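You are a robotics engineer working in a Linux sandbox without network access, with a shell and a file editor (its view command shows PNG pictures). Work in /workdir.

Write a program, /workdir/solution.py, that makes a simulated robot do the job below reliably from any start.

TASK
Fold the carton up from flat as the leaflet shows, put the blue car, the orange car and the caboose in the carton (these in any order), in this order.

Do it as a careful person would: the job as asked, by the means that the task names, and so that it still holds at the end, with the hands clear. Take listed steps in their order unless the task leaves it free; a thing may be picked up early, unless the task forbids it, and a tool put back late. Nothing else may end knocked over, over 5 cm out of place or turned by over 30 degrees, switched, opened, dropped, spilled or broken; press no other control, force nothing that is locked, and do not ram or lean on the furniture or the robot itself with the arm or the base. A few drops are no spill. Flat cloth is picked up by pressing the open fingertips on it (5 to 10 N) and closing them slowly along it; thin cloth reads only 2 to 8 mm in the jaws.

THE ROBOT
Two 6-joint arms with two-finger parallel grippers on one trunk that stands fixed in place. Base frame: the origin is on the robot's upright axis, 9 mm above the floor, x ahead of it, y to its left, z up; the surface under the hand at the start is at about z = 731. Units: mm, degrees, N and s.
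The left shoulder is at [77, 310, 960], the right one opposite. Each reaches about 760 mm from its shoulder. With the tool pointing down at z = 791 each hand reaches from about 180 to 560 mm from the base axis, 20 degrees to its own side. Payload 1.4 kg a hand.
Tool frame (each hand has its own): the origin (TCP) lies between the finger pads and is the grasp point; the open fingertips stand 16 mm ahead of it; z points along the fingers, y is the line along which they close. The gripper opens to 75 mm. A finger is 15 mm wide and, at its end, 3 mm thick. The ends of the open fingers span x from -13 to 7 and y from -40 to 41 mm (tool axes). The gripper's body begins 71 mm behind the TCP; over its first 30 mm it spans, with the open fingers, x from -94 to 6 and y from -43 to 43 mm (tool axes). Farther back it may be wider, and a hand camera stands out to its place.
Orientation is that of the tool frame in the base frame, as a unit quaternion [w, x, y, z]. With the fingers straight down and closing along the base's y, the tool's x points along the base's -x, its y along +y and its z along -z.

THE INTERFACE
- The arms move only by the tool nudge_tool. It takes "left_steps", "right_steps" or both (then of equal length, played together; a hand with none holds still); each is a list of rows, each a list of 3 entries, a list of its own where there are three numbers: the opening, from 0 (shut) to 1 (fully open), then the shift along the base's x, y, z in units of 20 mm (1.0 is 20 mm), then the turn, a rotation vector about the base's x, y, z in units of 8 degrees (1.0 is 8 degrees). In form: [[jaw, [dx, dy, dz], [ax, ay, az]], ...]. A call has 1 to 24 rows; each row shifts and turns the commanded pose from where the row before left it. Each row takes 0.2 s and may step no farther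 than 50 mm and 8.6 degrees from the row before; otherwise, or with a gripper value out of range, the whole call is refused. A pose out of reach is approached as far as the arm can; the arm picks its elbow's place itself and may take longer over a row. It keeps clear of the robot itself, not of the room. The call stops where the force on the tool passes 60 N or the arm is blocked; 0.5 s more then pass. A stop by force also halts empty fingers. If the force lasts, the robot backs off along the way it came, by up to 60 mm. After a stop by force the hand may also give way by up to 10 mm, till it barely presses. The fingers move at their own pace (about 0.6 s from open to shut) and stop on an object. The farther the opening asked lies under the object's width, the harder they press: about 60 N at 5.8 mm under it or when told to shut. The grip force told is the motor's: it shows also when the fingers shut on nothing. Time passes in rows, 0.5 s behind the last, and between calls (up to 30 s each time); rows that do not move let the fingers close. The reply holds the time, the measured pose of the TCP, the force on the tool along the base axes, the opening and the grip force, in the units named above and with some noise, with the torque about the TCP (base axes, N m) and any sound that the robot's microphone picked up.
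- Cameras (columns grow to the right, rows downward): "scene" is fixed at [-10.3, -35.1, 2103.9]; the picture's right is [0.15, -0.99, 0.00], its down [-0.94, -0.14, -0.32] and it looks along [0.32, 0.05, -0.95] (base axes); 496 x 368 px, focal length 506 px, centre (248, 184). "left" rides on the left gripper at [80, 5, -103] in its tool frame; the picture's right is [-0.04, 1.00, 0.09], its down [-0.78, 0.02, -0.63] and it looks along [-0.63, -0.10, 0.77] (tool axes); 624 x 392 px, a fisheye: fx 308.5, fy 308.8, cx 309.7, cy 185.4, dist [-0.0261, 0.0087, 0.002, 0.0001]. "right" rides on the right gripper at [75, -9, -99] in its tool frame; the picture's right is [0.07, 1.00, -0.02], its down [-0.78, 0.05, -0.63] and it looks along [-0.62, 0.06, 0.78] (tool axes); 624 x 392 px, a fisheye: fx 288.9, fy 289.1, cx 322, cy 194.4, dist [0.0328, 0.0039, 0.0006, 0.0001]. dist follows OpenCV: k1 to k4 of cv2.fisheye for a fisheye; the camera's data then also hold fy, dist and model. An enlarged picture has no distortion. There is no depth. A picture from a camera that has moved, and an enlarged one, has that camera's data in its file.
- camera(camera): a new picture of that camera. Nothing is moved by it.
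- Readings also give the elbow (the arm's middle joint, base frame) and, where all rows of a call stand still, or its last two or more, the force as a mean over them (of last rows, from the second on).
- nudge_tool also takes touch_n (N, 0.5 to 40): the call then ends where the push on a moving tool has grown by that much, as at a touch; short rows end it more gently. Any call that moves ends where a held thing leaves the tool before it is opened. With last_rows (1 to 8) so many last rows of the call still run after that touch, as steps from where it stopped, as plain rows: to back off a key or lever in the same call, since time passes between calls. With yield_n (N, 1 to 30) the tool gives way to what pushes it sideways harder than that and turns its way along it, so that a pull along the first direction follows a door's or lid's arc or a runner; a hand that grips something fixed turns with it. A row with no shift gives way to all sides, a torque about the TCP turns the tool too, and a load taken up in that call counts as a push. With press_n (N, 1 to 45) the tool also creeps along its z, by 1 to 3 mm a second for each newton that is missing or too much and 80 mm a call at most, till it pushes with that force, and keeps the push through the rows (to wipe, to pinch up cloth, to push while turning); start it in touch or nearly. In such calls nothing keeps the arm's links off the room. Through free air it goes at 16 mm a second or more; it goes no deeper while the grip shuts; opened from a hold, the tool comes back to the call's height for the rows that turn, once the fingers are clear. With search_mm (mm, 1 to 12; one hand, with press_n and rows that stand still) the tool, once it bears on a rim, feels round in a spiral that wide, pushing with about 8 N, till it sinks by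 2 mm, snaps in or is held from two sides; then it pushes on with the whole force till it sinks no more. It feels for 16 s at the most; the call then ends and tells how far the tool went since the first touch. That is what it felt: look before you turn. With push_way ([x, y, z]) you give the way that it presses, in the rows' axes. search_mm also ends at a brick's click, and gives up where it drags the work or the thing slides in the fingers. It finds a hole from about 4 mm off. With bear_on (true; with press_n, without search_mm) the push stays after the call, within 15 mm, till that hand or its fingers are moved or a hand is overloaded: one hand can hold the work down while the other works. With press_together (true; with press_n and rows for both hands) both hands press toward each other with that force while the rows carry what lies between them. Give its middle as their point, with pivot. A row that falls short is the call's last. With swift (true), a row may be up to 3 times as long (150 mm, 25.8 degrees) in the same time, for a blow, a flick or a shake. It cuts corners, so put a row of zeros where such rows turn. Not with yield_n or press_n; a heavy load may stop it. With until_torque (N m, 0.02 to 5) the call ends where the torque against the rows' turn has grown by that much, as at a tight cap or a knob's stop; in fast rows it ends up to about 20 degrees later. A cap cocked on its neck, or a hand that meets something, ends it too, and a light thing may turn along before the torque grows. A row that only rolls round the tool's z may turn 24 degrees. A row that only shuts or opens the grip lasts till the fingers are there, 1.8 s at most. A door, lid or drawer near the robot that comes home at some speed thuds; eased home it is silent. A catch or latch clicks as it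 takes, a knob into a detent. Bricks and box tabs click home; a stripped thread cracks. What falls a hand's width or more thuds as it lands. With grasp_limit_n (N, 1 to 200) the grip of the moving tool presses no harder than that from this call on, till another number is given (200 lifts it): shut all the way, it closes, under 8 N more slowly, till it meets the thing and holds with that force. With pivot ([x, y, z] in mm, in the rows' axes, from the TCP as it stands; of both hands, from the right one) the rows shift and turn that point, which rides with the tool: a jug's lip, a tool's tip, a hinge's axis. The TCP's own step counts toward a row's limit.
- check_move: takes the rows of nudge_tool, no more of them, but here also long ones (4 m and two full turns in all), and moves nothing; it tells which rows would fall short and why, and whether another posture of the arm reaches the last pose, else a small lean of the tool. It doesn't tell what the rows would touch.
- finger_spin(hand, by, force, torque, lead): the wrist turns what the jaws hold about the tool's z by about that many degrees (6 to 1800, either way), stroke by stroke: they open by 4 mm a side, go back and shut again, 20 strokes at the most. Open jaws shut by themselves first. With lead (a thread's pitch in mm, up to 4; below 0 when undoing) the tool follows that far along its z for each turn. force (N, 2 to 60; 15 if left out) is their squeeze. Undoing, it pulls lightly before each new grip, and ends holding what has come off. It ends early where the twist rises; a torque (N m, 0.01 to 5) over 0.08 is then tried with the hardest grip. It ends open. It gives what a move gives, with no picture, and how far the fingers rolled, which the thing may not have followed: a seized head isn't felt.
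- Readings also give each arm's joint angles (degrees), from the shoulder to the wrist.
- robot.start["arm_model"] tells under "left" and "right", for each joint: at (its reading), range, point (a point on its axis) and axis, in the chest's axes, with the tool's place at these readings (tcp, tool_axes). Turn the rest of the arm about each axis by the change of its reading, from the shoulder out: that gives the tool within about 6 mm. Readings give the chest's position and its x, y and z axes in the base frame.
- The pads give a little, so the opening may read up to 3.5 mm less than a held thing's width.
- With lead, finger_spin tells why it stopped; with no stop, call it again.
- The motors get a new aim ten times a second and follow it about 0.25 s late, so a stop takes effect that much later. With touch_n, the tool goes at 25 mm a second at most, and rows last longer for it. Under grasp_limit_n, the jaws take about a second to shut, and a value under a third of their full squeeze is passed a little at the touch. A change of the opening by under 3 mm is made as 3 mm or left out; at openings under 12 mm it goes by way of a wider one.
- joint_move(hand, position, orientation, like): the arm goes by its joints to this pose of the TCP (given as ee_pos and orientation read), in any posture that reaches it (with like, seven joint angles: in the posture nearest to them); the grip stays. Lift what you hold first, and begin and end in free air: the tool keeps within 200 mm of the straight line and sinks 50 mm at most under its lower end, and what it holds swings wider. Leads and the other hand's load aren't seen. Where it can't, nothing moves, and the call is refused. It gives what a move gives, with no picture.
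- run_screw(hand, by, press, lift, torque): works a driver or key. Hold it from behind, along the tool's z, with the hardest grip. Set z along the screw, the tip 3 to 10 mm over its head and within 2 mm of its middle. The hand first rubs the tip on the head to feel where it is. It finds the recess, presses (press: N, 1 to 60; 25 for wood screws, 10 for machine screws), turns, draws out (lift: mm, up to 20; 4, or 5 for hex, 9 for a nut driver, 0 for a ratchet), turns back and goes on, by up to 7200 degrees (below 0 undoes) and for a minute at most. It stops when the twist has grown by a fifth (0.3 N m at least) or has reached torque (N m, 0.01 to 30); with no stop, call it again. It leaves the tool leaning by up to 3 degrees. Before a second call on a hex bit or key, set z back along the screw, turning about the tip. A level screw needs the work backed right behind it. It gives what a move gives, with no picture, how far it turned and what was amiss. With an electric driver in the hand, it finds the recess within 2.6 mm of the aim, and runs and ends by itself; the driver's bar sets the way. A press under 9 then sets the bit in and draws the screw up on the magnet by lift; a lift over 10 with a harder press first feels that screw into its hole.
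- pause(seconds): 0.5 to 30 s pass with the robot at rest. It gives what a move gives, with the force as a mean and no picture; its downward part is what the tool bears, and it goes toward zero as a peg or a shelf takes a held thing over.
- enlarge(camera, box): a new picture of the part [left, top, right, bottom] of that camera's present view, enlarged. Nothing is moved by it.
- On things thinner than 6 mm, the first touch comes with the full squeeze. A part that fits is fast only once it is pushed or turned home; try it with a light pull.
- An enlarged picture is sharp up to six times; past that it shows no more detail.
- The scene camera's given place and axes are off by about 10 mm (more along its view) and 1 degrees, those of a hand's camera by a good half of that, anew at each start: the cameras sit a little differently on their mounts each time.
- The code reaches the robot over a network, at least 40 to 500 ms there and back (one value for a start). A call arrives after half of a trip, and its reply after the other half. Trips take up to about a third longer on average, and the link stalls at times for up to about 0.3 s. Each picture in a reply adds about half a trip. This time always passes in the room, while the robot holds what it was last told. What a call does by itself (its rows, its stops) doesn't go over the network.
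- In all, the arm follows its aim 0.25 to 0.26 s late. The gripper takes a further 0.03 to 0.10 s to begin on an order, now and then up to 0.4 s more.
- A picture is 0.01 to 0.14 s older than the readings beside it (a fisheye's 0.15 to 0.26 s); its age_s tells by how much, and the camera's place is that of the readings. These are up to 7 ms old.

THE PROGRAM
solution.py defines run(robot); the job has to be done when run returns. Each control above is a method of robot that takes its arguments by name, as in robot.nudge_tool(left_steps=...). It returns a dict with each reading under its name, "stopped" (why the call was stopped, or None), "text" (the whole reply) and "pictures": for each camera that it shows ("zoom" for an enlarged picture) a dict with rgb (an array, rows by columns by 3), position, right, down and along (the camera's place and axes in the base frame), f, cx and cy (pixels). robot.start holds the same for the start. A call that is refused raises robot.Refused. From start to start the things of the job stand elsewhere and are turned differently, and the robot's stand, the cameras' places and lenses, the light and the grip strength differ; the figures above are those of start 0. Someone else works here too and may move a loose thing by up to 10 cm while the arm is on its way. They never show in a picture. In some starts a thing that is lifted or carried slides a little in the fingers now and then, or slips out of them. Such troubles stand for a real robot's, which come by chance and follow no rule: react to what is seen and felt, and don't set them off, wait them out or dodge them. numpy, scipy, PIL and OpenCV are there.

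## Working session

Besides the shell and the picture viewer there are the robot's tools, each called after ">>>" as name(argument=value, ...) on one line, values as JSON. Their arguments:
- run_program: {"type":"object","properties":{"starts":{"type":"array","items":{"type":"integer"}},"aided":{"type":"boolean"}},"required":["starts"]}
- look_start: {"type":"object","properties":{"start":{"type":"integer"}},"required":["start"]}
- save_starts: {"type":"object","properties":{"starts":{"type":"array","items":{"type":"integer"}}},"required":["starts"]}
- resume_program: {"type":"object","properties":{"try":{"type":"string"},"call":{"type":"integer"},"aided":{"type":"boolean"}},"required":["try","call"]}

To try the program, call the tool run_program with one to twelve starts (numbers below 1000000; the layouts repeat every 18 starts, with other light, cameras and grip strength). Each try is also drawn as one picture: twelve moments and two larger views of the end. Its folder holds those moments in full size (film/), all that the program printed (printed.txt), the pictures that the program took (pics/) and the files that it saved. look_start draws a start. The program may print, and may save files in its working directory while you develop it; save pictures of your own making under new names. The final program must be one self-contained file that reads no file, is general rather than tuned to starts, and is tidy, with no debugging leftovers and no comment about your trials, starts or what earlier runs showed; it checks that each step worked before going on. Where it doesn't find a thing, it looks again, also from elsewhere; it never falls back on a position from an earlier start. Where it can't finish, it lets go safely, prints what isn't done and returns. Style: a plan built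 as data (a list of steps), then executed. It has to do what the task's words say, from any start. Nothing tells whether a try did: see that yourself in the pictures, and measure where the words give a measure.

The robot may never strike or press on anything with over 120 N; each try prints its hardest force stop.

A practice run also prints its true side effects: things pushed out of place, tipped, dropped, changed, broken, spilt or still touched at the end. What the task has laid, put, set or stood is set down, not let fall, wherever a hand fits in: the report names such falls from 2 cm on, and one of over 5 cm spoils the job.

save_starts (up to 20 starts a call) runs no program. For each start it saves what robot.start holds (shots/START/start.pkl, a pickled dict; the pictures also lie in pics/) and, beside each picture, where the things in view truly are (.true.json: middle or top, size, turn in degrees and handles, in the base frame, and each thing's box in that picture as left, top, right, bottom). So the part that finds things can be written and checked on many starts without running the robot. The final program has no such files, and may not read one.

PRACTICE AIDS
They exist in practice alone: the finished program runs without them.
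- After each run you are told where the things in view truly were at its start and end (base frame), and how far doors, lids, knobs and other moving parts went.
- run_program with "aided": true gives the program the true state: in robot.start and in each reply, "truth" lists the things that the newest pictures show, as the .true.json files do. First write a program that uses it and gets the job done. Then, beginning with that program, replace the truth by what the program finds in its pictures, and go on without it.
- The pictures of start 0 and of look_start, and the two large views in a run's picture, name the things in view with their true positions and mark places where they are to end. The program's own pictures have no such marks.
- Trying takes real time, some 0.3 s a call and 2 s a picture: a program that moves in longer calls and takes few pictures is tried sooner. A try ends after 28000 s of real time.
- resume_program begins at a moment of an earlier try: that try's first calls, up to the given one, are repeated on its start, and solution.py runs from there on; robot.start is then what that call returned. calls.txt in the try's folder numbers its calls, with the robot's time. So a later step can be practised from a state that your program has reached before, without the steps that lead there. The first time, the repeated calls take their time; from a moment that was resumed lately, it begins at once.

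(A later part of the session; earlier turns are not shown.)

```bash
cd /workdir && cat src/70_folding.py
```

```text
# ---------------------------------------------------------------- folding

HOLD_FORCE = 40.0
CARD_GRIP = 30.0
FLAT, LIFTED = 7.0, 18.0
PINCH_SPAN = 68.0
EASY = 26.0


def pad(rotation, jaw, inner):
    """The lowest point of the pad that lies towards (inner = 1) or away from (-1) the frame's +x."""
    return TIP + vec(-5.5 * np.tanh(8 * rotation[2, 0]), inner * np.sign(rotation[0, 1]) * jaw / 2, 0)


def across_crease(yaw, lean, tilt=0.0):
    """Jaws closing along the frame's x, leaning along the crease, the hand tilted inwards over it."""
    return turn(Y, tilt) @ turn(X, lean) @ downward(yaw)


def ray(angle):
    """Along a panel that has been folded this far, in the frame that faces it."""
    return vec(-cos(angle), 0, sin(angle))


def flap_edge(y, upright, roll):
    """The side flap's free edge, with the outer wall so far up and the inner wall so far rolled."""
    return (vec(-SIDE_HINGE, y, CARD / 2) + WALL_HEIGHT * ray(upright) + (INNER_HINGE - TOP_HINGE) * ray(upright + roll / 2)
            + (SIDE_EDGE - INNER_HINGE) * ray(upright + roll) - CARD / 2 * ray(upright + roll + 90))


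def on_flap(frame, y, rotation, shape, jaw, inner, depth):
    """A fingertip pushing the side flap on, so far below the flap's edge."""
    heading, steepest = sum(shape), np.degrees(np.arctan2(-rotation[2, 2], rotation[0, 2]))
    push = np.interp(heading, (0, 40, 90, 160, 225, 245), (0.5, 1.5, 2.2, 3.2, 3.2, 0))
    force = push * ray(np.interp(heading, (0, 90, 160, 225, 270), (90, 180, 230, 285, 360)))
    force -= np.interp(heading, (20, 60), (1.5, 0)) * ray(shape[0] + shape[1] / 2)
    at = pad(rotation, jaw + np.interp(heading, (90, 180), (10, 0)) * (inner > 0), inner)
    return way(frame, flap_edge(y, *shape) - depth * ray(max(heading, steepest)), rotation, jaw, at, force)


def on_wall(frame, y, rotation, angle, effort):
    """The outer pad carrying a wall round its crease; at first it lifts the edge by friction."""
    steepest = np.degrees(np.arctan2(-rotation[2, 2], rotation[0, 2]))
    jaw, depth = np.interp(angle, (30, 90), (FULL_JAW, 34)), np.interp(angle, (35, 75), (11, 14))
    point = vec(-WALL_HINGE - CARD / 2 * sin(angle), y, CARD / 2) + WALL_HEIGHT * ray(angle) - depth * ray(max(angle, steepest))
    bend = np.interp(angle, (20, 45, 90, 150), (0, 3.5, 6.5, 9))
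    force = bend * ray(angle + 90) - np.interp(angle, (20, 60), (5, 1)) * ray(angle)
    return way(frame, point, rotation, jaw, pad(rotation, jaw, -1), effort * force)


def splinted(frame, y, yaw, lean, upright, heading, jaw, push):
    """The jaws round the side flap down to just past its top crease, so that only this crease can bend."""
    rotation = across_crease(yaw, lean, heading - 90)
    point = vec(-SIDE_HINGE, y, CARD / 2) + (WALL_HEIGHT - 5) * ray(upright)
    return way(frame, point, rotation, jaw, pad(rotation, 0, 1), push * ray(upright + 90))


def run_up(frame, first, gap):
    """Comes down outside an edge, so as to meet it from the side."""
    outside = shifted(first, -gap * frame[:3, 0])
    return [shifted(outside, 35 * Z - 8 * frame[:3, 0]), outside]


def awkwardness(carton):
    """Grows as the carton lies farther from square in front of the robot."""
    return abs(carton[0, 3] - 395) / 8 + abs(carton[1, 3]) / 16 + abs(yaw_of(carton)) / 3


class Moves:
    """Works out the ways in which the hands could bend each crease, best first."""

    def __init__(self, rig, space):
        self.rig, self.space = rig, space

    def stances(self, places, tilts):
        """Hands, places along a crease and turns of the tool to choose from."""
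        return product(self.rig.hands, places, (90, -90), range(-40, 41, 10), tilts)

    def pinches(self, wall):
        """The open fingers stand astride a flat wall, from its edge to past its crease, and tilt."""
        space, options = self.space, []
        frame = space.carton @ facing(wall)
        for hand, y, yaw, lean, angle in self.stances(range(-90, 91, 30), (32, 36)):
            rotation = across_crease(yaw, lean, -2.5 if space.folds[wall] < FLAT else 0.5)
            pin, point = pad(rotation, FULL_JAW, 1), vec(PINCH_SPAN - WALL_EDGE, y, CARD)
            landed = way(frame, point, rotation, FULL_JAW, pin)
            tilted = way(frame, point, turn(Y, angle) @ rotation, FULL_JAW, pin, -HOLD_FORCE * Z)
            rim = BOARD_HALF[0] - abs(within(space.board, carry(frame, vec(-WALL_EDGE, y, 0)))[0])
            cost = abs(lean) / 2 + abs(y) / 15 + np.interp(rim, (-25, -8, 8, 18), (15, 60, 60, 0)) + 36 - angle
            options.append(Option(cost, hand, [shifted(landed, 30 * Z), landed, tilted], angle))
        return [best(space.rank(options, space.standing(with_ears(wall))))]

    def wall_sweeps(self, wall):
        """A pad takes the lifted edge and sweeps the wall far past upright, since it springs back."""
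        space, options = self.space, []
        frame = space.carton @ facing(wall)
        for hand, y, yaw, lean, tilt in self.stances((-90, -60, -30, 0, 30, 60, 90), (-20, -10, -3)):
            start = max(14, 20 + tilt, space.folds[wall] - 12)
            stages = [(angle, 1) for angle in np.r_[start, np.linspace(start, 152, 13), 152]] + [(125, 0), (95, 0), (60, 0)]
            ways = [on_wall(frame, y, across_crease(yaw, lean, np.interp(angle, (40, 90), (tilt, tilt / 2))), angle, effort)
                    for angle, effort in stages]
            ways = run_up(frame, ways[0], 12) + ways + [shifted(ways[-1], 35 * Z)]
            options.append(Option(abs(lean) / 2 + (tilt + 20) / 2 + abs(y) / 20, hand, ways))
        moving = [rim_points(with_ears(wall), {**space.folds, wall: angle}) for angle in range(105, 151, 15)]
        return self.with_pin(space.rank(options, space.standing(with_ears(wall))), moving)

    def wall_raisings(self, wall):
        sweep = self.wall_sweeps(wall)
        return sweep if self.space.folds[wall] >= LIFTED else [max(*self.pinches(wall), sweep[0], key=cost_of)]

    def ear_sweeps(self, ear, farthest=158):
        """The shut fingers sweep an ear in and on, so that it springs back to nearly square."""
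        space, wall, options = self.space, Panel("wall", ear.x, 0), []
        start, leaning, touch = space.folds[ear], min(space.folds[wall], 70), vec(ear.x * 118, ear.y * 153, CARD / 2)
        angles = np.r_[max(start - 25, -3), np.linspace(start, farthest, 11), 115, 80, 50]
        stages = [{ear: angle, wall: np.interp(angle, (100, farthest), (leaning, 54))} for angle in angles]
        plates = [space.carton @ panel_pose(ear, folds) for folds in stages]
        pushes = [0] + [crease_torque(angle, start, 56) / 46 + 0.5 for angle in angles[1:-3]] + [0] * 3
        ridges = np.vstack([along(tip, root, 2) for tip, root in FINGER_RIDGES])
        ridges = np.vstack([ridges, ridges * (1, -1, 1)]) - TIP
        for yaw, ahead, left in product(range(-120, 121, 30), (-20, -10, 0, 12, 24, 36), (-24, -12, 0, 12, 24)):
            rotation = space.carton[:3, :3] @ downward(yaw, ahead, left)
            ways, overhang = [], []
            for plate, push in zip(plates, pushes):
                local = plate[:3, :3].T @ rotation
                finger = ridges @ local.T
                lead = finger[finger[:, 0] * ear.x < 20, 2].max()
                ways.append(way(plate, touch - (lead + CARD / 2) * Z, local, 0, force=push * Z))
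                overhang.append(lead)
            ways[0] = shifted(ways[0], 18 * cos(angles[0]) * ear.x * space.carton[:3, 0])
            lifts = [max(0, 9 - within(space.carton, carry(w.pose, TIP))[2]) for w in ways]
            ways = [w._replace(pose=shifted(w, lift * Z).pose) for w, lift in zip(ways, lifts)]
            ways = [shifted(ways[0], 45 * Z), *ways, shifted(ways[-1], 35 * Z)]
            cost = np.hypot(ahead, left) / 3 + max(overhang[4:]) / 2 + overhang[-4]
            options += [Option(cost, hand, ways) for hand in self.rig.hands]
        moving = [rim_points([ear], folds) for folds in stages[-8:-3:2]]
        return self.with_pin(space.rank(options, space.standing([ear]), enough=8), moving)

    def side_sweeps(self, outer):
        """A pad takes the side flap's lifted edge and raises the flap as a whole.

        The jaws then break the top crease, which would otherwise stay stiff and keep the tabs
        out of their slots, and stand the outer wall upright.
        """
        space, flap, options = self.space, side_flap(outer), []
        frame = space.carton @ facing(outer)
        for hand, y, yaw, lean, tilt in self.stances((-10, 0, 10), (-30, -20)):
            rotation = across_crease(yaw, lean, tilt)
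            ways = [on_flap(frame, y, rotation, shape, jaw, -1, depth) for *shape, jaw, depth in (
                *[(7, 4, 75, 15)] * 2, (14, 12, 75, 15), (22, 20, 75, 15), (30, 28, 70, 15), (42, 28, 60, 15),
                (55, 22, 48, 15), (62, 16, 40, 15), (64, 10, 40, 38), (66, 4, 40, 62))]
            ways += [splinted(frame, y, yaw, lean, *stage) for stage in (
                (76, 70, 14, 1), *[(70, 70, 0, 0)] * 5, (58, 80, 0, -4), (45, 90, 0, -7), (30, 100, 0, -7),
                *[(15, 106, 0, -8)] * 2, (45, 100, 0, 0), (75, 98, 0, 3), (91, 96, 0, 4),
                (70, 85, 0, 1), (48, 78, 0, 0), (48, 78, 30, 0))]
            ways = run_up(frame, ways[0], 16) + ways + [shifted(ways[-1], -80 * ways[-1].pose[:3, 2])]
            options.append(Option(abs(lean) + (tilt + 30) + abs(y) / 6, hand, ways))
        moving = [rim_points(flap, dict(zip(flap, (92, 5))))]
        return self.team(space.rank(options, space.standing(whole_side(outer))), lambda hand: self.clamps(hand, WALLS, moving))

    def rolls(self, inner):
        """One finger rolls the inner wall over and down, and the other backs the outer wall.

        The ear of a wall that leans out would prop the inner wall up, so the other hand holds
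        one wall upright till the inner wall lies over its ear, and then the other wall.
        """
        space, flap, options = self.space, side_flap(inner), []
        frame, crease = space.carton @ facing(inner), vec(-SIDE_HINGE, 0, CARD / 2)
        for hand, y, yaw, lean, tilt in self.stances((-25, 0, 25), (-20, -10)):
            rotation = across_crease(yaw, lean, tilt)
            over = [way(frame, crease + y * Y + 52 * ray(angle) + 4.5 * ray(angle - 90), rotation, 14,
                        pad(rotation, 14, 1), push * ray(angle + 90)) for angle, push in ((18, 0), (28, 4), (38, 5), (50, 4))]
            outside = shifted(over[0], -75 * frame[:3, 0] + 10 * Z)
            over = [shifted(outside, 45 * Z), outside, *over]
            over += [on_flap(frame, y, rotation, shape, jaw, 1, depth) for *shape, jaw, depth in (
                (62, 46, 14, 58), (76, 51, 14, 44), (90, 55, 14, 33), (90, 57, 40, 33), (90, 59, 62, 33), (90, 63, 62, 33))]
            down = []
            for roll in np.linspace(70, 145, 8):
                reach, slant = np.interp(roll, (70, 145), (26, 44)), np.interp(roll, (120, 145), (tilt, -8))
                jaw = (10 + reach * sin(roll)) / cos(slant) + np.interp(roll, (70, 95), (16, 2))
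                down.append(on_flap(frame, y, across_crease(yaw, lean, slant), (90, roll), jaw, 1, 58 - reach))
            for jaw, slant, z in ((35, 0, 23), (34, 5, 13), (30, 5, 13), (24, 3, 14), (18, 1, 15), (13, 1, 16), (7, 1, 16)):
                rotation, behind = across_crease(yaw, lean, slant), SIDE_HINGE + 0.5 + 45 * sin(slant)
                down += [way(frame, vec(-behind, y, z), rotation, jaw, pad(rotation, jaw, -1))] * 3
            options.append(Option(abs(lean) / 2 + (tilt + 20) / 2 + abs(y) / 5, hand, over + down, len(over)))
        moving = [rim_points(flap, dict(zip(flap, (95, roll)))) for roll in range(40, 160, 20)]
        ranked = space.rank(options, space.standing(whole_side(inner)), enough=8)
        if min(space.folds[wall] for wall in WALLS) < 80:
            return self.team(ranked, *[lambda hand, wall=wall: self.clamps(hand, [wall], moving) for wall in WALLS])
        if space.folds[flap[0]] < 20:
            return self.team(ranked, lambda hand: self.clamps(hand, WALLS, moving))
        return self.with_pin(ranked, moving)

    def straddles(self, inner):
        """The fingers stand astride a side wall that is rolled in, but whose tabs haven't clicked."""
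        frame, options = self.space.carton @ facing(inner), []
        for hand, y, yaw, lean, tilt in self.stances((-25, 0, 25), [1]):
            rotation = across_crease(yaw, lean, tilt)
            closed = way(frame, vec(-SIDE_HINGE - 1.3, y, 16), rotation, 7, pad(rotation, 7, -1))
            options.append(Option(abs(lean) / 2 + abs(y) / 5, hand, [shifted(closed, rise * Z)._replace(jaw=40) for rise in (70, 0)]))
        return [best(self.space.rank(options, self.space.standing(whole_side(inner))))]

    def lockings(self, inner):
        return self.straddles(inner) if self.space.folds[inner] > ROLLED else self.rolls(inner)

    def in_the_way(self, moving, without=()):
        return np.vstack([self.space.standing(without)] + [carry(self.space.carton, points) for points in moving])

    def pins(self, hand, moving):
        """The shut fingers press the floor down, clear of the card that is to move."""
        options = []
        for x, y, yaw, ahead, left in product(
                (-40, -15, 15, 40), (-25, 0, 25, 50, 75), (-60, -30, 0, 30, 60), (-10, 0, 12, 24, 36), (0, 12, 24, 36)):
            rotation = downward(yaw, ahead, -hand.side * left)
            pressed = way(self.space.carton, vec(x, hand.side * y, CARD), rotation, 0, force=-HOLD_FORCE * Z)
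            options.append(Option(np.hypot(ahead, left) / 2 + np.hypot(x, y) / 10 + abs(yaw) / 30, hand, [pressed]))
        return [option._replace(ways=[shifted(option.ways[0], rise * Z) for rise in (12, 0)] + option.ways)
                for option in self.space.rank(options, self.in_the_way(moving), enough=10)]

    def chock(self, inner, worker, closed):
        """The other hand's shut fingertips stand on the floor against the inner wall, so that the worker can let go of it."""
        frame, hand, options = self.space.carton @ facing(inner), self.rig.other(worker), []
        corners = vec(*product((-5.5, 5.5), (-3, 3), [0]))
        for y, yaw, lean, aside in product(range(-60, 61, 20), range(0, 360, 30), (20, 30, 40, 50), (-24, -12, 0, 12, 24)):
            rotation = downward(yaw, -lean, aside)
            foot = way(frame, vec(-INSIDE[1], y, CARD) - (corners @ rotation.T).min(0) * (1, 0, 1), rotation, 0)
            near = shifted(foot, 22 * frame[:3, 0] + 9 * Z)
            ways = [pushing(shifted(foot, rise * Z), TIP, -shove * frame[:3, 0] - press * Z)
                    for rise, shove, press in ((9, 6, 0), (0, 6, 3), (0, 4, 22))]
            options.append(Option(np.hypot(lean, aside) / 4, hand, [shifted(near, 70 * Z + 15 * frame[:3, 0]), near, *ways]))
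        square = {**self.space.folds, **dict.fromkeys(WALLS, 85)}
        card = carry(self.space.carton, rim_points(WALLS + whole_side(inner._replace(y=-inner.y)), square))
< truncated lines 233-248 >
...ons, self.in_the_way(moving, [wall] + OUTERS + INNERS), enough=10)
        return ranked

    def haul(self, place, grips):
        """The best of the grips on a wall that can take the carton to the place."""
        options = []
        for grip in grips:
            held = np.linalg.inv(self.space.carton) @ shifted(grip.ways[-3], 5 * Z).pose
            path = [Way(pose @ held, 0) for pose in poses_between(self.space.carton, place, 5)]
            free = path[-1]._replace(jaw=grip.ways[0].jaw)
            options.append(Option(grip.cost, grip.hand, path + [free, shifted(free, 65 * Z)], grip))
        return best(self.space.rank(options))

    def places(self):
        """Places on the board to which the carton can slide past the cars, those that suit both arms first."""
        space, options = self.space, []
        rim, corners, outside = rim_points(space.folds, space.folds), flat_corners(FLOOR), space.without(space.packed()).cars
        rim = np.vstack([rim, *product((-40, 0, 40), (-225, -200, 200, 225), [CARD])])

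        def room(pose):
            return np.min([beside(car, carry(pose, rim)) for car in outside.values()], initial=60)

        least = min(room(space.carton) - 2, 12)
        for x, y, yaw in product(range(-60, 61, 15), range(-140, 141, 20), range(-24, 25, 6)):
            pose = level_pose(*carry(space.board, vec(x, y, 0))[:2], space.carton[2, 3], yaw)
            on_board = np.abs(within(space.board, carry(pose, corners))[:, 0]).max() < BOARD_HALF[0]
            if on_board and within(space.board, carry(pose, rim))[:, 0].max() < 180 and room(pose) > least:
                if min(map(room, poses_between(space.carton, pose, 7))) > least:
                    options.append(Option(awkwardness(pose) + (60 - room(pose)) / 8, None, None, pose))
        return sorted(options, key=cost_of)

    def effort(self, plan, panel):
        try:
            return plan(panel)[0].cost
        except NoRoom:
            return np.inf

    def better_place(self, plan, panel, effort):
        """The haul to a place where the panel is clearly easier to fold, or None."""
        space, here, hauls = self.space, self.space.carton, []
        walls = [wall for wall in WALLS if space.folds[wall] > 45]
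        grips = sorted((grip for hand in self.rig.hands for grip in self.clamps(hand, walls)), key=cost_of)[:80]
        places = self.places() if grips else []
        for _ in range(16):
            if not places or (hauls and best(hauls).cost < EASY - 8):
                break
            place = places[0].choice
            places = [other for other in places if norm(change_between(place, other.choice) * (1, 1, 0, 0, 0, 3)) > 30]
            try:
                haul = self.haul(place, grips)
            except NoRoom:
                continue
            space.move_carton(place)
            hauls.append(haul._replace(cost=self.effort(plan, panel) + awkwardness(place) - awkwardness(here)))
            space.move_carton(here)
        return best(hauls) if hauls and best(hauls).cost < effort - 8 else None

    def with_pin(self, options, moving):
        return self.team(options, lambda hand: self.pins(hand, moving))

    def team(self, options, *kinds):
        """The best of the options that leaves the other hand room for a hold of each kind, and those holds."""
        holds, teams = {}, []
        for work in options[:60]:
            if teams and work.cost > best(teams).cost - 5 * len(kinds):
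                break
            if work.hand not in holds:
                holds[work.hand] = [kind(self.rig.other(work.hand)) for kind in kinds]
            chosen = [partner(work, own) for own in holds[work.hand]]
            if all(chosen):
                teams.append(Option(work.cost + sum(map(cost_of, chosen)), None, None, (work, *chosen)))
        return best(teams).choice


def partner(work, holds):
    """The hold that best keeps out of the working arm's way and keeps the carton from spinning."""
    if not holds:
        return None
    places, forces = np.array([(w.pose[:3, 3], w.wrench[:3]) for w in work.ways]).swapaxes(0, 1)
    levers = places - np.array([hold.ways[-1].pose[None, :3, 3] for hold in holds])
    costs = np.abs(np.cross(levers, forces)[..., 2]).max(1) / 50 + list(map(cost_of, holds))
    balls, fitting = swept(work.hand, work.ways[::2]), []
    for batch in np.array_split(np.argsort(costs), len(holds) // 30 + 1):
        if fitting and best(fitting).cost < costs[batch[0]]:
            break
        held = swept(holds[0].hand, [holds[k].ways[end] for k in batch for end in (0, -1)])
        gaps = ball_gaps(held, balls).reshape(len(batch), -1).min(1)
        fitting += [holds[k]._replace(cost=costs[k] + max(0, 12 - gap)) for k, gap in zip(batch, gaps) if gap > 0]
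    return min(fitting, key=cost_of, default=None)


class Folder:
    """Bends the carton's creases."""

    def __init__(self, rig, space, mover, eyes):
        self.rig, self.space, self.mover, self.eyes = rig, space, mover, eyes
        self.moves = Moves(rig, space)
        self.clicked, self.wipes = set(), Counter()

    def arrive(self, option, held=False, later=()):
        """Goes to an option's first waypoint, and moves the option to where that hand then sees the carton."""
        hand = option.hand
        self.mover.travel(hand, [*option.ways, *later], other_stays=held)
        correction = self.eyes.apparent_carton(hand, held) @ np.linalg.inv(self.space.carton)
        ways = [w._replace(pose=correction @ w.pose) for w in option.ways]
        self.rig.settle(hand, ways[0])
        return option._replace(ways=ways)

    def bear_down(self, hand, force, at=TIP):
        """Presses from where the fingers have come to rest, till they sink no further; gives that place of rest."""
        for _ in range(5):
            rest, height = hand.here, hand.reading[2, 3]
            self.rig.move(hand, pushing(rest, at, -force * Z), step=8)
            if height - hand.reading[2, 3] < 0.4 * (height - hand.command[2, 3]):
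                break
        return rest

    def prise(self, wall):
        """One fingertip pins the floor while the other squeezes the wall's edge, and the hand tilts."""
        rig, flat = self.rig, self.space.folds[wall] < FLAT
        _, hand, (_, landed, tilted), angle = self.arrive(*self.moves.pinches(wall))
        frame, shut = self.space.carton @ facing(wall), PINCH_SPAN - 21

        def pressing(waypoint, hook_force, shove):
            rotation = frame[:3, :3].T @ waypoint.pose[:3, :3]
            pinned = pushing(waypoint._replace(jaw=shut), pad(rotation, PINCH_SPAN, 1), shove * frame[:3, 0] - HOLD_FORCE * Z)
            return pushing(pinned, pad(rotation, PINCH_SPAN, -1), hook_force * Z)

        rig.move(hand, landed, step=6)
        bearing = TIP if flat else pad(frame[:3, :3].T @ landed.pose[:3, :3], FULL_JAW, 1)
        self.bear_down(hand, 22, bearing)
        astride = shifted(hand.here, 3 * frame[:3, 0])
        closing = [pressing(astride, hook_force * flat, 4) for hook_force in (-5, -5, -4, -3, -2, -2)]
        rig.move(hand, closing[0]._replace(jaw=FULL_JAW), *closing[1:], grasp_limit_n=10)
        DBG('close', hand, frame, -1)
        rotation = frame[:3, :3].T @ hand.pose[:3, :3]
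        pin = pad(rotation, hand.width + 3, 1)
        pivot = within(frame, carry(hand.pose, pin))
        rig.move(hand, *[pressing(way(frame, pivot, turn(Y, tilt) @ rotation, shut, pin), 3, 10 * sin(tilt))
                         for tilt in np.r_[1, np.linspace(3, angle, 7)]])
        DBG('tilt', hand, frame, -1)
        if shut + 2 < hand.width < FULL_JAW - 3:
            self.space.folds[wall] = sprung_back(self.space.folds[wall] + angle - 2)
        free = shifted(tilted, 7 * Z)
        rig.move(hand, free._replace(jaw=shut), free, free, shifted(free, 30 * Z), grasp_limit_n=10)
        DBG('rel', hand, frame, -1)

    def take_hold(self, hold):
        """Lands the holding hand and presses; gives the hold as it was taken."""
        hand, force = hold.hand, -hold.ways[-1].wrench[2]
        self.rig.move(hand, *hold.ways[1:-1], pushing(hold.ways[-2], TIP, -10 * Z), step=10, grasp_limit_n=CARD_GRIP)
        rest = self.bear_down(hand, force)
        DBG('hold', hand, self.space.carton, 0, hold.ways[-1])
        if hold.choice:
            self.space.folds[hold.choice] = UPRIGHT
        return hold._replace(ways=hold.ways[:-1] + [rest, pushing(rest, TIP, -force * Z)])

    def let_go(self, hold):
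        loose = shifted(hold.ways[-3], 8 * Z)
        self.rig.move(hold.hand, hold.ways[-2], loose, loose._replace(jaw=hold.ways[0].jaw), hold.ways[0], step=20)

    def against(self, hold, worker, ways, squeeze=CARD_GRIP):
        """Plays the worker's waypoints while the holder pushes the other way."""
        counter = [pushing(hold.ways[-1], TIP, -0.7 * w.wrench[:3] * (1, 1, 0)) for w in ways]
        for a, b in SPLIT(ways):
            self.rig.play({worker: ways[a:b], hold.hand: counter[a:b]}, step=9, grasp_limit_n=squeeze)
            DBG('w%d' % b, worker, self.space.carton, 0, ways[b - 1])

    def take_places(self, work, hold):
        """One hand takes its hold, and the other comes to the start of its work."""
        hold = self.take_hold(self.arrive(hold))
        return self.arrive(work, held=True), hold

    def sweep(self, work, hold):
        work, hold = self.take_places(work, hold)
        self.against(hold, work.hand, work.ways)
        self.let_go(hold)

    def shift_carton(self, haul):
        """Takes the carton by a wall and slides it to another place on the board."""
        rig, hand = self.rig, haul.hand
        grip = self.arrive(haul.choice, later=haul.ways)
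        rig.move(hand, *grip.ways[1:-2], *[grip.ways[-3]._replace(jaw=0)] * 4, step=10, grasp_limit_n=CARD_GRIP)
        DBG('grip', hand, self.space.carton, 0, grip.ways[-3])
        *path, free, clear = haul.ways
        rig.move(hand, *path, *[shifted(path[-1], -5 * Z)] * 2, step=10, swing=3)
        self.space.move_carton(path[-1].pose @ np.linalg.inv(path[0].pose) @ self.space.carton)
        DBG('haul', hand, self.space.carton, 0, path[-1])
        rig.move(hand, *[shifted(free, 20 * grip.choice.x * self.space.carton[:3, 0])] * 3, clear, step=20)

    def raise_wall(self, wall):
        if self.space.folds[wall] < LIFTED:
            return self.prise(wall)
        self.sweep(*self.moves.wall_sweeps(wall))
        self.space.folds.update(zip(with_ears(wall), (sprung_back(145), -5, -5)))

    def tuck_ear(self, ear):
        self.sweep(*self.moves.ear_sweeps(ear))
        self.space.folds.update({ear: sprung_back(158), Panel("wall", ear.x, 0): 62})

    def get_under(self, outer, work, hold):
        """If the side wall lies flat, the holding hand tips the carton up till the other's fingertip is under it."""
        rig, gripped, flat = self.rig, hold.ways[-3]._replace(jaw=0), self.space.folds[outer] < 20
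        if flat:
            rig.move(hold.hand, *[gripped] * 4, shifted(gripped, 42 * Z), step=10, grasp_limit_n=CARD_GRIP)
        DBG('hoist', hold.hand, self.space.carton, 0)
        rig.move(work.hand, *work.ways[1:3], step=9)
        DBG('under', work.hand, self.space.carton, 0, work.ways[2])
        if flat:
            rig.move(hold.hand, gripped, hold.ways[-1], step=10)
        DBG('down', hold.hand, self.space.carton, 0)

    def raise_side(self, outer):
        work, hold = self.take_places(*self.moves.side_sweeps(outer))
        self.get_under(outer, work, hold)
        self.against(hold, work.hand, work.ways[3:])
        self.let_go(hold)
        self.space.folds.update(zip(side_flap(outer), (sprung_back(105), 25)))

    def roll_side(self, inner):
        work, hold, *further = self.moves.rolls(inner)
        work, hold = self.take_places(work, hold)
        self.get_under(side_flap(inner)[0], work, hold)
        self.against(hold, work.hand, work.ways[3:work.choice])
        self.space.folds.update(zip(whole_side(inner), (90, 62, 90, 90)))
        for second in further:
            self.let_go(hold)
            hold = self.take_hold(self.arrive(second, held=True))
        self.against(hold, work.hand, work.ways[work.choice:], squeeze=50)
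        self.seat_tabs(inner, work.hand, work.ways[-1], hold)

    def lock_side(self, inner):
        self.rig.clicks = 0
        self.clicked.discard(inner)
        if self.space.folds[inner] > ROLLED:
            _, hand, (_, astride), _ = self.arrive(*self.moves.straddles(inner))
            self.rig.move(hand, astride, *[astride._replace(jaw=7)] * 4, step=10, grasp_limit_n=CARD_GRIP)
            self.seat_tabs(inner, hand, astride)
        else:
            self.roll_side(inner)
        self.space.folds.update(zip(side_flap(inner), (90, 180) if self.rig.clicks else (50, 105)))

    def seat_tabs(self, inner, hand, closed, hold=None):
        """The pads wipe down the doubled wall so that its tabs click, and the fingertips then press it home.

        If the wipe isn't enough, the other hand keeps the inner wall from springing open meanwhile.
        """
        rig, frame = self.rig, self.space.carton @ facing(inner)

        def astride(rise, jaw, inward=-0.5):
            return shifted(closed, rise * Z + inward * frame[:3, 0])._replace(jaw=jaw)

        self.wipes[inner] += 1
        rig.move(hand, *[astride(0, 14)] * 2, *[astride(30, 14)] * 2, *[astride(30, 0)] * 3, step=10, grasp_limit_n=24)
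        DBG('grip', hand, self.space.carton, 0)
        rig.move(hand, pushing(astride(18, 0), TIP, -min(1.4 * hand.squeeze, 42) * Z), step=4)
        DBG('seat', hand, self.space.carton, 0)
        gripping = astride(hand.pose[2, 3] - closed.pose[2, 3] + 4, 0)
        rig.move(hand, gripping, gripping, step=15)
        if hold:
            self.let_go(hold)
        chock = not rig.clicks and self.moves.chock(inner, hand, closed)
        if chock:
            self.space.folds.update(zip(WALLS + whole_side(inner), (85, 85, 90, 180, 90, 90)))
            chock = self.arrive(chock, held=True)
            G['split'] = 1
            self.against(Option(0, hand, [pushing(gripping, TIP, -14 * Z)]), chock.hand, chock.ways)
            G['split'] = 99
        rig.move(hand, gripping, *[gripping._replace(jaw=22)] * 2, astride(62, 22), step=25, grasp_limit_n=CARD_GRIP)
        DBG('free', hand, self.space.carton, 0)
        if rig.clicks or chock:
            on_top = astride(48, 0, 1.5)
            rig.move(hand, *[astride(62, 0, 1.5)] * 3, on_top, *[pushing(on_top, TIP, -force * Z) for force in (8, 30)], step=5)
            DBG('top', hand, self.space.carton, 0)
            if not rig.clicks:
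                rig.move(hand, pushing(on_top, TIP, -48 * Z), step=3)
                DBG('top', hand, self.space.carton, 0)
            rig.move(hand, on_top, astride(75, 0), step=10)
        if chock:
            rig.move(chock.hand, *chock.ways[1::-1], step=15)
        DBG('off', hand, self.space.carton, 0)
        if rig.clicks:
            self.clicked.add(inner)
```

```bash
cd /workdir && sed -n 228,252p src/70_folding.py && cat src/10_geometry.py src/20_arm.py
```

```text
            ways = [pushing(shifted(foot, rise * Z), TIP, -shove * frame[:3, 0] - press * Z)
                    for rise, shove, press in ((9, 6, 0), (0, 6, 3), (0, 4, 22))]
            options.append(Option(np.hypot(lean, aside) / 4, hand, [shifted(near, 70 * Z + 15 * frame[:3, 0]), near, *ways]))
        square = {**self.space.folds, **dict.fromkeys(WALLS, 85)}
        card = carry(self.space.carton, rim_points(WALLS + whole_side(inner._replace(y=-inner.y)), square))
        seating = Option(0, worker, [shifted(closed, rise * Z)._replace(jaw=22) for rise in (28, 45, 62)])
        return partner(seating, self.space.rank(options, card, enough=10))

    def clamps(self, hand, walls, moving=()):
        """The fingers close round one of the walls, which sets it upright, and press the floor down at its foot."""
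        ranked = []
        for wall in walls:
            frame, start, options = self.space.carton @ facing(wall), min(self.space.folds[wall], UPRIGHT), []
            stages = [(30 * cos(start), z, 68) for z in (80, 11)]
            stages += [(36 * cos(angle), 11 + 50 * (sin(angle) - sin(start)), 5 + 56 * cos(angle))
                       for angle in np.linspace(start, 90, 4)] + [(0, 12, 5), (0, CARD, 5)]
            for y, yaw, lean in product(range(-75, 76, 15), (90, -90), range(-40, 41, 10)):
                rotation = across_crease(yaw, lean)
                ways = [way(frame, vec(-WALL_HINGE - out, y, z), rotation, jaw, pad(rotation, 0, 1)) for out, z, jaw in stages]
                options.append(Option(abs(lean) / 2 + abs(y) / 20, hand, ways + [pushing(ways[-1], TIP, -22 * Z)], wall))
            ranked += self.space.rank(options, self.in_the_way(moving, [wall] + OUTERS + INNERS), enough=10)
        return ranked

    def haul(self, place, grips):
        """The best of the grips on a wall that can take the carton to the place."""
"""Folds a roll-end carton up from its flat blank and packs three model cars into it.

Units are mm, N and degrees (joint vectors: radians). A pose is a 4 x 4 matrix.
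The carton's frame lies under the middle of its floor: x towards the back wall,
y towards the left side wall, z up from the mat.
"""
import re
from collections import Counter, namedtuple
from contextlib import suppress
from copy import copy
from itertools import permutations, product

import cv2
import numpy as np
from scipy.optimize import least_squares
from scipy.spatial.distance import cdist
from scipy.spatial.transform import Rotation

X, Y, Z = np.eye(3)


class Trouble(Exception):
    """A step can't go on as it was planned."""


class NoRoom(Trouble):
    """The hands can't get at the work where it lies."""


# ---------------------------------------------------------------- geometry

def vec(*values):
    return np.array(values, float)


def first_of(pair):
    return pair[0]


def sin(degrees):
    return np.sin(np.radians(degrees))


def cos(degrees):
    return np.cos(np.radians(degrees))


def norm(vectors):
    return np.linalg.norm(vectors, axis=-1)


def unit(vectors):
    return vectors / (norm(vectors)[..., None] + 1e-12)


def turn(axis, degrees=1.0):
    return Rotation.from_rotvec(np.radians(np.multiply(axis, degrees))).as_matrix()


def turn_vector(rotation):
    return np.degrees(Rotation.from_matrix(rotation).as_rotvec())


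def pose_of(position, rotation=np.eye(3)):
    pose = np.zeros(np.shape(position)[:-1] + (4, 4))
    pose[..., :3, :3], pose[..., :3, 3], pose[..., 3, 3] = rotation, position, 1
    return pose


def level_pose(x, y, z, yaw):
    return pose_of(vec(x, y, z), turn(Z, yaw))


def yaw_of(pose):
    return np.degrees(np.arctan2(pose[1, 0], pose[0, 0]))


def carry(pose, points):
    """Points given in the pose's frame, in the frame outside it."""
    return points @ pose[:3, :3].T + pose[:3, 3]


def within(pose, points):
    """Points given outside, in the pose's own frame."""
    return (points - pose[:3, 3]) @ pose[:3, :3]


def nudged(pose, change):
    """The pose shifted by change[:3] and turned on the spot by change[3:]."""
    return pose_of(pose[:3, 3] + change[:3], turn(change[3:]) @ pose[:3, :3])


def change_between(first, second):
    return np.r_[second[:3, 3] - first[:3, 3], turn_vector(second[:3, :3] @ first[:3, :3].T)]


def poses_between(first, last, count):
    change = change_between(first, last)
    return [nudged(first, change * share) for share in np.linspace(0, 1, count)]


def box_distance(points, low, high):
    """Signed distance of points from a box that lies along the axes."""
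    beyond = np.maximum(np.subtract(low, points), points - high)
    return norm(np.maximum(beyond, 0)) + np.minimum(beyond.max(-1), 0)


def downward(yaw=0.0, ahead=0.0, left=0.0):
    """Fingers down and turned by yaw, then pointed so many degrees towards +x and +y."""
    return turn(vec(left, -ahead, 0)) @ turn(Z, yaw) @ np.diag([-1.0, 1.0, -1.0])


# ---------------------------------------------------------------- the arms

SHOULDER = vec(60, 300, 960)
SHOULDER_OFFSET = 20.0
LINKS = vec(264.0, 252.24, 74.0)
ELBOW_CRANK = np.radians(13.76)
WRIST_TO_TCP = vec(44.0, 0, 166.3)
JOINT_LOW = np.radians([-140, -80, 26, -87, -85, -116])
JOINT_HIGH = np.radians([140, 115, 165, 87, 85, 116])
JOINT_STIFFNESS = vec(350, 350, 350, 17, 14, 11.5) * 1000
FULL_JAW = 75.0
TIP = vec(1.5, 0, 16)

# Balls (x, y, z, radius) that fill the hand, in the tool's frame; a finger's y counts from its pad.
FINGER_BALLS = np.array([
    (1.5, 0, 12, 5), (1, 0, 3, 6), (-9, 0, 1, 5), (0, 2, -10, 7), (-18, 1, -12, 6),
    (-3, 6, -26, 10), (-30, 3, -26, 8), (-6, 10, -46, 14), (-46, 6, -46, 14)], float)
FINGER_CORNERS = np.array([
    (7, 0, 16), (7, 3, 16), (-4, 0, 16), (-4, 3, 16), (7, 7, -6), (-26, 4, -6), (7, 23, -44), (-64, 0, -44),
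    (7, 23, -71), (7, 0, -71), (-85, 0, -71)], float)
FINGER_RIDGES = vec(((7, 3, 16), (7, 10, -20)), ((-4, 3, 16), (-40, 4, -20)))
PALM_CORNERS = np.array(list(product((-94, 6), (-50, 0, 50), (-62, -90))), float)
HAND_BALLS = np.array([
    (-16, 22, -78, 24), (-16, -22, -78, 24), (-72, 22, -78, 24), (-72, -22, -78, 24),
    (-44, 0, -115, 32), (-44, 0, -165, 36), (87, 0, -116, 20), (55, 0, -112, 9), (22, 0, -108, 9)], float)


def axis_turns(axis, angles):
    """Rotation matrices about the x, y or z axis (0, 1, 2) for an array of radians."""
    a, b = (axis + 1) % 3, (axis + 2) % 3
    result = np.zeros(np.shape(angles) + (3, 3))
    result[..., axis, axis] = 1
    result[..., a, a] = result[..., b, b] = np.cos(angles)
    result[..., b, a], result[..., a, b] = np.sin(angles), -np.sin(angles)
    return result


def forward(joints, side):
    """Tool poses, and a point and the axis of each joint, for joint vectors."""
    heading = axis_turns(2, joints[..., 0])
    outward, across = heading[..., 0], heading[..., 1]
    pitch = np.cumsum(joints[..., 1:4], -1) - (0, ELBOW_CRANK, 0)
    points = [SHOULDER * (1, side, 1) + 0 * outward]
    points.append(points[0] + SHOULDER_OFFSET * outward)
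    for k, length in enumerate(LINKS):
        angle = pitch[..., k, None]
        points.append(points[-1] + length * (np.sin(angle) * outward + np.cos(angle) * Z))
    wrist = heading @ axis_turns(1, pitch[..., 2])
    tool = wrist @ axis_turns(0, joints[..., 4]) @ axis_turns(2, joints[..., 5])
    axes = [heading[..., 2], across, across, across, wrist[..., 0], tool[..., 2]]
    pose = pose_of(points[-1] + tool @ WRIST_TO_TCP, tool)
    return pose, np.stack(points + points[-1:], -2), np.stack(axes, -2)


def inverse(poses, side):
    """Joint vectors for tool poses; beyond the reach the elbow comes out straight."""
    tool = poses[..., :3, :3]
    wrist = poses[..., :3, 3] - tool @ WRIST_TO_TCP - SHOULDER * (1, side, 1)
    heading = np.arctan2(wrist[..., 1], wrist[..., 0])
    local = axis_turns(2, -heading) @ tool
    pitch = np.arctan2(local[..., 0, 2], local[..., 2, 2]) % (2 * np.pi)
    swing = -np.arcsin(np.clip(local[..., 1, 2], -1, 1))
    roll = np.arctan2(local[..., 1, 0], local[..., 1, 1])
    out = norm(wrist[..., :2]) - SHOULDER_OFFSET - LINKS[2] * np.sin(pitch)
    up = wrist[..., 2] - LINKS[2] * np.cos(pitch)
    upper, fore = LINKS[:2]
    bend = np.arccos(np.clip((out**2 + up**2 - upper**2 - fore**2) / (2 * upper * fore), -1, 1))
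    lift = np.arctan2(out, up) - np.arctan2(fore * np.sin(bend), upper + fore * np.cos(bend))
    elbow = bend + ELBOW_CRANK
    return np.stack([heading, lift, elbow, pitch - lift - elbow, swing, roll], -1)


def arm_balls(joints, jaws, side):
    """Centres (poses x balls x 3) and radii of balls that fill fingers, hand and forearm."""
    poses, points, axes = forward(joints, side)
    balls = np.vstack([FINGER_BALLS, FINGER_BALLS * (1, -1, 1, 1), HAND_BALLS])
    slide = np.repeat([0.5, -0.5, 0], [len(FINGER_BALLS)] * 2 + [len(HAND_BALLS)])
    local = balls[:, :3] + np.multiply.outer(np.outer(jaws, slide), Y)
    hand = local @ poses[:, :3, :3].transpose(0, 2, 1) + poses[:, None, :3, 3]
    elbow, wrist = points[:, 2], points[:, 3]
    motor = 0.85 * points[:, 4] + 0.15 * wrist - 68 * axes[:, 4]
    arm = [motor] + [wrist + share * (elbow - wrist) for share in np.linspace(0, 1, 6)]
    return np.concatenate([hand, np.stack(arm, 1)], 1), np.r_[balls[:, 3], 40, 51, 36, 33, 33, 36, 58]


# A waypoint: the tool's true pose, its opening, and the force and torque that it is to exert there.
Way = namedtuple("Way", "pose jaw wrench", defaults=[np.zeros(6)])


def way(frame, point, rotation, jaw, at=TIP, force=(0, 0, 0)):
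    """Puts the tool's point `at` on a point, pushing there with a force; all in the given frame."""
    bare = Way(frame @ pose_of(point - rotation @ at, rotation), jaw)
    return pushing(bare, at, frame[:3, :3] @ force)


def pushing(waypoint, at, force):
    lever = waypoint.pose[:3, :3] @ at
    return waypoint._replace(wrench=waypoint.wrench + np.r_[force, np.cross(lever, force)])


def shifted(waypoint, shift):
    return Way(pose_of(waypoint.pose[:3, 3] + shift, waypoint.pose[:3, :3]), waypoint.jaw)


class Hand:
    """One arm: what it reads, what it was told, and how its readings differ from the truth."""

    JOINTS, MOUNT, BASE, SAG = slice(0, 6), slice(6, 12), slice(12, 18), 18
    USUAL_ERRORS = np.r_[np.zeros(18), 2.0]
    ERROR_SPREAD = vec(1, 1.2, 2, 2.5, 2.5, 3.5, 6, 6, 6, 0.7, 0.7, 0.7, 7, 7, 7, 0.7, 1, 0.5, 1.5)

    def __init__(self, name, side, reply):
        self.name, self.side = name, side
        self.errors = self.USUAL_ERRORS.copy()
        self.load = None
        self.wariness = 0.0
        self.cast = PLAIN_CAST
        self.read(reply)
        self.command, self.jaw = self.reading, min(self.width, FULL_JAW)
        self.goal = self.here

    def read(self, reply):
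        w, x, y, z = reply[self.name + "_orientation"]
        self.reading = pose_of(vec(*reply[self.name + "_ee_pos"]), Rotation.from_quat([x, y, z, w]).as_matrix())
        self.joints = inverse(self.reading, self.side)
        self.width = reply[self.name + "_gripper_width"]
        self.squeeze = reply[self.name + "_finger_force"]
        self.force = vec(*reply[self.name + "_wrist_force"])

    def joint_errors(self, joints, errors):
        result = np.zeros_like(joints) + errors[self.JOINTS]
        pitch = np.cumsum(joints[..., 1:4], -1)[..., 1:] - (ELBOW_CRANK, 0)
        result[..., 2] += errors[self.SAG] * (np.sin(pitch) @ LINKS[1:] - 240) / 300
        return np.radians(result)

    def true_pose(self, joints, errors=None):
        errors = self.errors if errors is None else errors
        return nudged(forward(joints + self.joint_errors(joints, errors), self.side)[0], errors[self.BASE])

    def camera_pose(self, view, errors=None):
        errors = self.errors if errors is None else errors
        return self.true_pose(view.joints, errors) @ nudged(view.mount, errors[self.MOUNT])

    @property
    def pose(self):
        return self.true_pose(self.joints)

    @property
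    def here(self):
        return Way(self.pose, self.jaw)

    def balls(self):
        """Balls that fill the whole arm as it stands."""
        joints = inverse(self.pose, self.side)
        centres, radii = arm_balls(joints[None], [self.width], self.side)
        upper_arm = np.linspace(*forward(joints, self.side)[1][1:3], 5)
        return np.vstack([centres[0], upper_arm]), np.r_[radii, [45] * 5]

    def solve(self, ways):
        """Joint readings at the waypoints, and the commands that make the soft joints push as asked."""
        poses, base = np.array([w.pose for w in ways]), self.errors[self.BASE]
        joints = inverse(pose_of(poses[:, :3, 3] - base[:3], turn(-base[3:]) @ poses[:, :3, :3]), self.side)
        joints -= self.joint_errors(joints, self.errors)
        tools, points, axes = forward(joints, self.side)
        wrench = np.array([w.wrench for w in ways])[:, None]
        torque = np.cross(tools[:, None, :3, 3] - points, wrench[..., :3]) + wrench[..., 3:]
        return joints, joints + (torque * axes).sum(-1) / JOINT_STIFFNESS

    def postures(self, ways):
        """The joints at the waypoints as read, as commanded and as they truly stand."""
        return *self.solve(ways), inverse(np.array([w.pose for w in ways]), self.side)


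class Rig:
    """The robot: turns waypoints into rows of nudge_tool and takes pictures."""

    ROWS_PER_CALL = 24

    def __init__(self, robot):
        self.robot = robot
        self.left, self.right = Hand("left", 1, robot.start), Hand("right", -1, robot.start)
        self.hands = [self.left, self.right]
        self.clicks = 0

    def other(self, hand):
        return self.right if hand is self.left else self.left

    def rows(self, paths, step, swing):
        """Rows for hands that pass their waypoints together, the waypoint of each row, and the last commands."""
        poses = {hand: [hand.command, *forward(hand.solve(ways)[1], hand.side)[0]] for hand, ways in paths.items()}
        rows, aims = {hand: [] for hand in paths}, []
        for k in range(min(map(len, paths.values()))):
            changes = {hand: change_between(*poses[hand][k:k + 2]) for hand in paths}
            count = int(max(max(norm(c[:3]) / step, norm(c[3:]) / swing) for c in changes.values())) + 1
            aims += [k] * count
            for hand, change in changes.items():
                jaw = float(np.clip(paths[hand][k].jaw / FULL_JAW, 0, 1))
                rows[hand] += [[jaw, (change[:3] / count / 20).tolist(), (change[3:] / count / 8).tolist()]] * count
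        return rows, aims, {hand: poses[hand][-1] for hand in paths}

    def allows(self, hand, ways):
        """Asks the robot whether the hand could pass the waypoints without meeting the robot itself."""
        rows = self.rows({hand: ways[::-1][::len(ways) // self.ROWS_PER_CALL + 1][::-1]}, np.inf, np.inf)[0][hand]
        return "fall short" not in self.robot.check_move(**{hand.name + "_steps": rows})["text"]

    def play(self, paths, step=40.0, swing=8.0, **options):
        """Moves through the waypoints, at most step mm and swing degrees in a row."""
        rows, aims, ends = self.rows(paths, step, swing)
        for first in range(0, len(aims), self.ROWS_PER_CALL):
            batch = {hand: hand_rows[first:first + self.ROWS_PER_CALL] for hand, hand_rows in rows.items()}
            reply = self.robot.nudge_tool(**{hand.name + "_steps": batch[hand] for hand in batch}, **options)
            self.clicks += reply["text"].count("click")
            for hand in self.hands:
                hand.read(reply)
            for hand in batch:
                hand.jaw = batch[hand][-1][0] * FULL_JAW
            if reply["stopped"] or "out of reach" in reply["text"]:
                return self.pick_up_after(reply, paths, aims[first:], dict(options, step=step, swing=swing))
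        for hand, end in ends.items():
            hand.command, hand.goal = end, paths[hand][-1]

    def pick_up_after(self, reply, paths, aims, options):
        """A stop lets both arms go slack. If it was only card slipping off a pad, the move goes on."""
        for hand in self.hands:
            hand.command = hand.reading
        slipped = re.search(r"row (\d+).*left the tool", reply["text"])
        if not slipped or any(hand.load for hand in paths):
            for hand in self.hands:
                hand.goal = hand.here
                hand.wariness += 6 * (hand.name + " hand out of reach" in reply["text"])
            raise Trouble(reply["stopped"] or "a pose was out of reach")
        passed = aims[min(int(slipped[1]), len(aims) - 1)]
        count = min(map(len, paths.values()))
        self.play({hand: paths.get(hand, [hand.goal] * count)[passed:] for hand in self.hands}, **options)

    def move(self, hand, *ways, **options):
        self.play({hand: ways}, **options)

    def settle(self, hand, goal, tolerance=1.5):
        """In free air: takes out what the soft joints have left of the way to the goal."""
        for _ in range(3):
            hand.command = hand.reading
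            if norm(change_between(hand.pose, goal.pose) * (1, 1, 0.5, 1, 1, 0.5)) < tolerance:
                break
            self.move(hand, goal, goal, step=10)

    def hand_view(self, hand):
        view = View(self.robot.camera(camera=hand.name)["pictures"][hand.name])
        view.hand, view.joints, view.mount = hand, hand.joints, np.linalg.inv(hand.reading) @ view.told
        view.pose, view.cast = hand.camera_pose(view), hand.cast
        for sign in (1, -1):
            view.hide(carry(hand.pose, (FINGER_CORNERS + hand.width / 2 * Y) * (1, sign, 1)), 12)
        view.hide(carry(hand.pose, PALM_CORNERS), 12)
        view.hide_balls(*self.other(hand).balls())
        return view

    def scene_view(self):
        view = View(self.robot.camera(camera="scene")["pictures"]["scene"])
        for hand in self.hands:
            view.hide_balls(*hand.balls())
        return view
```

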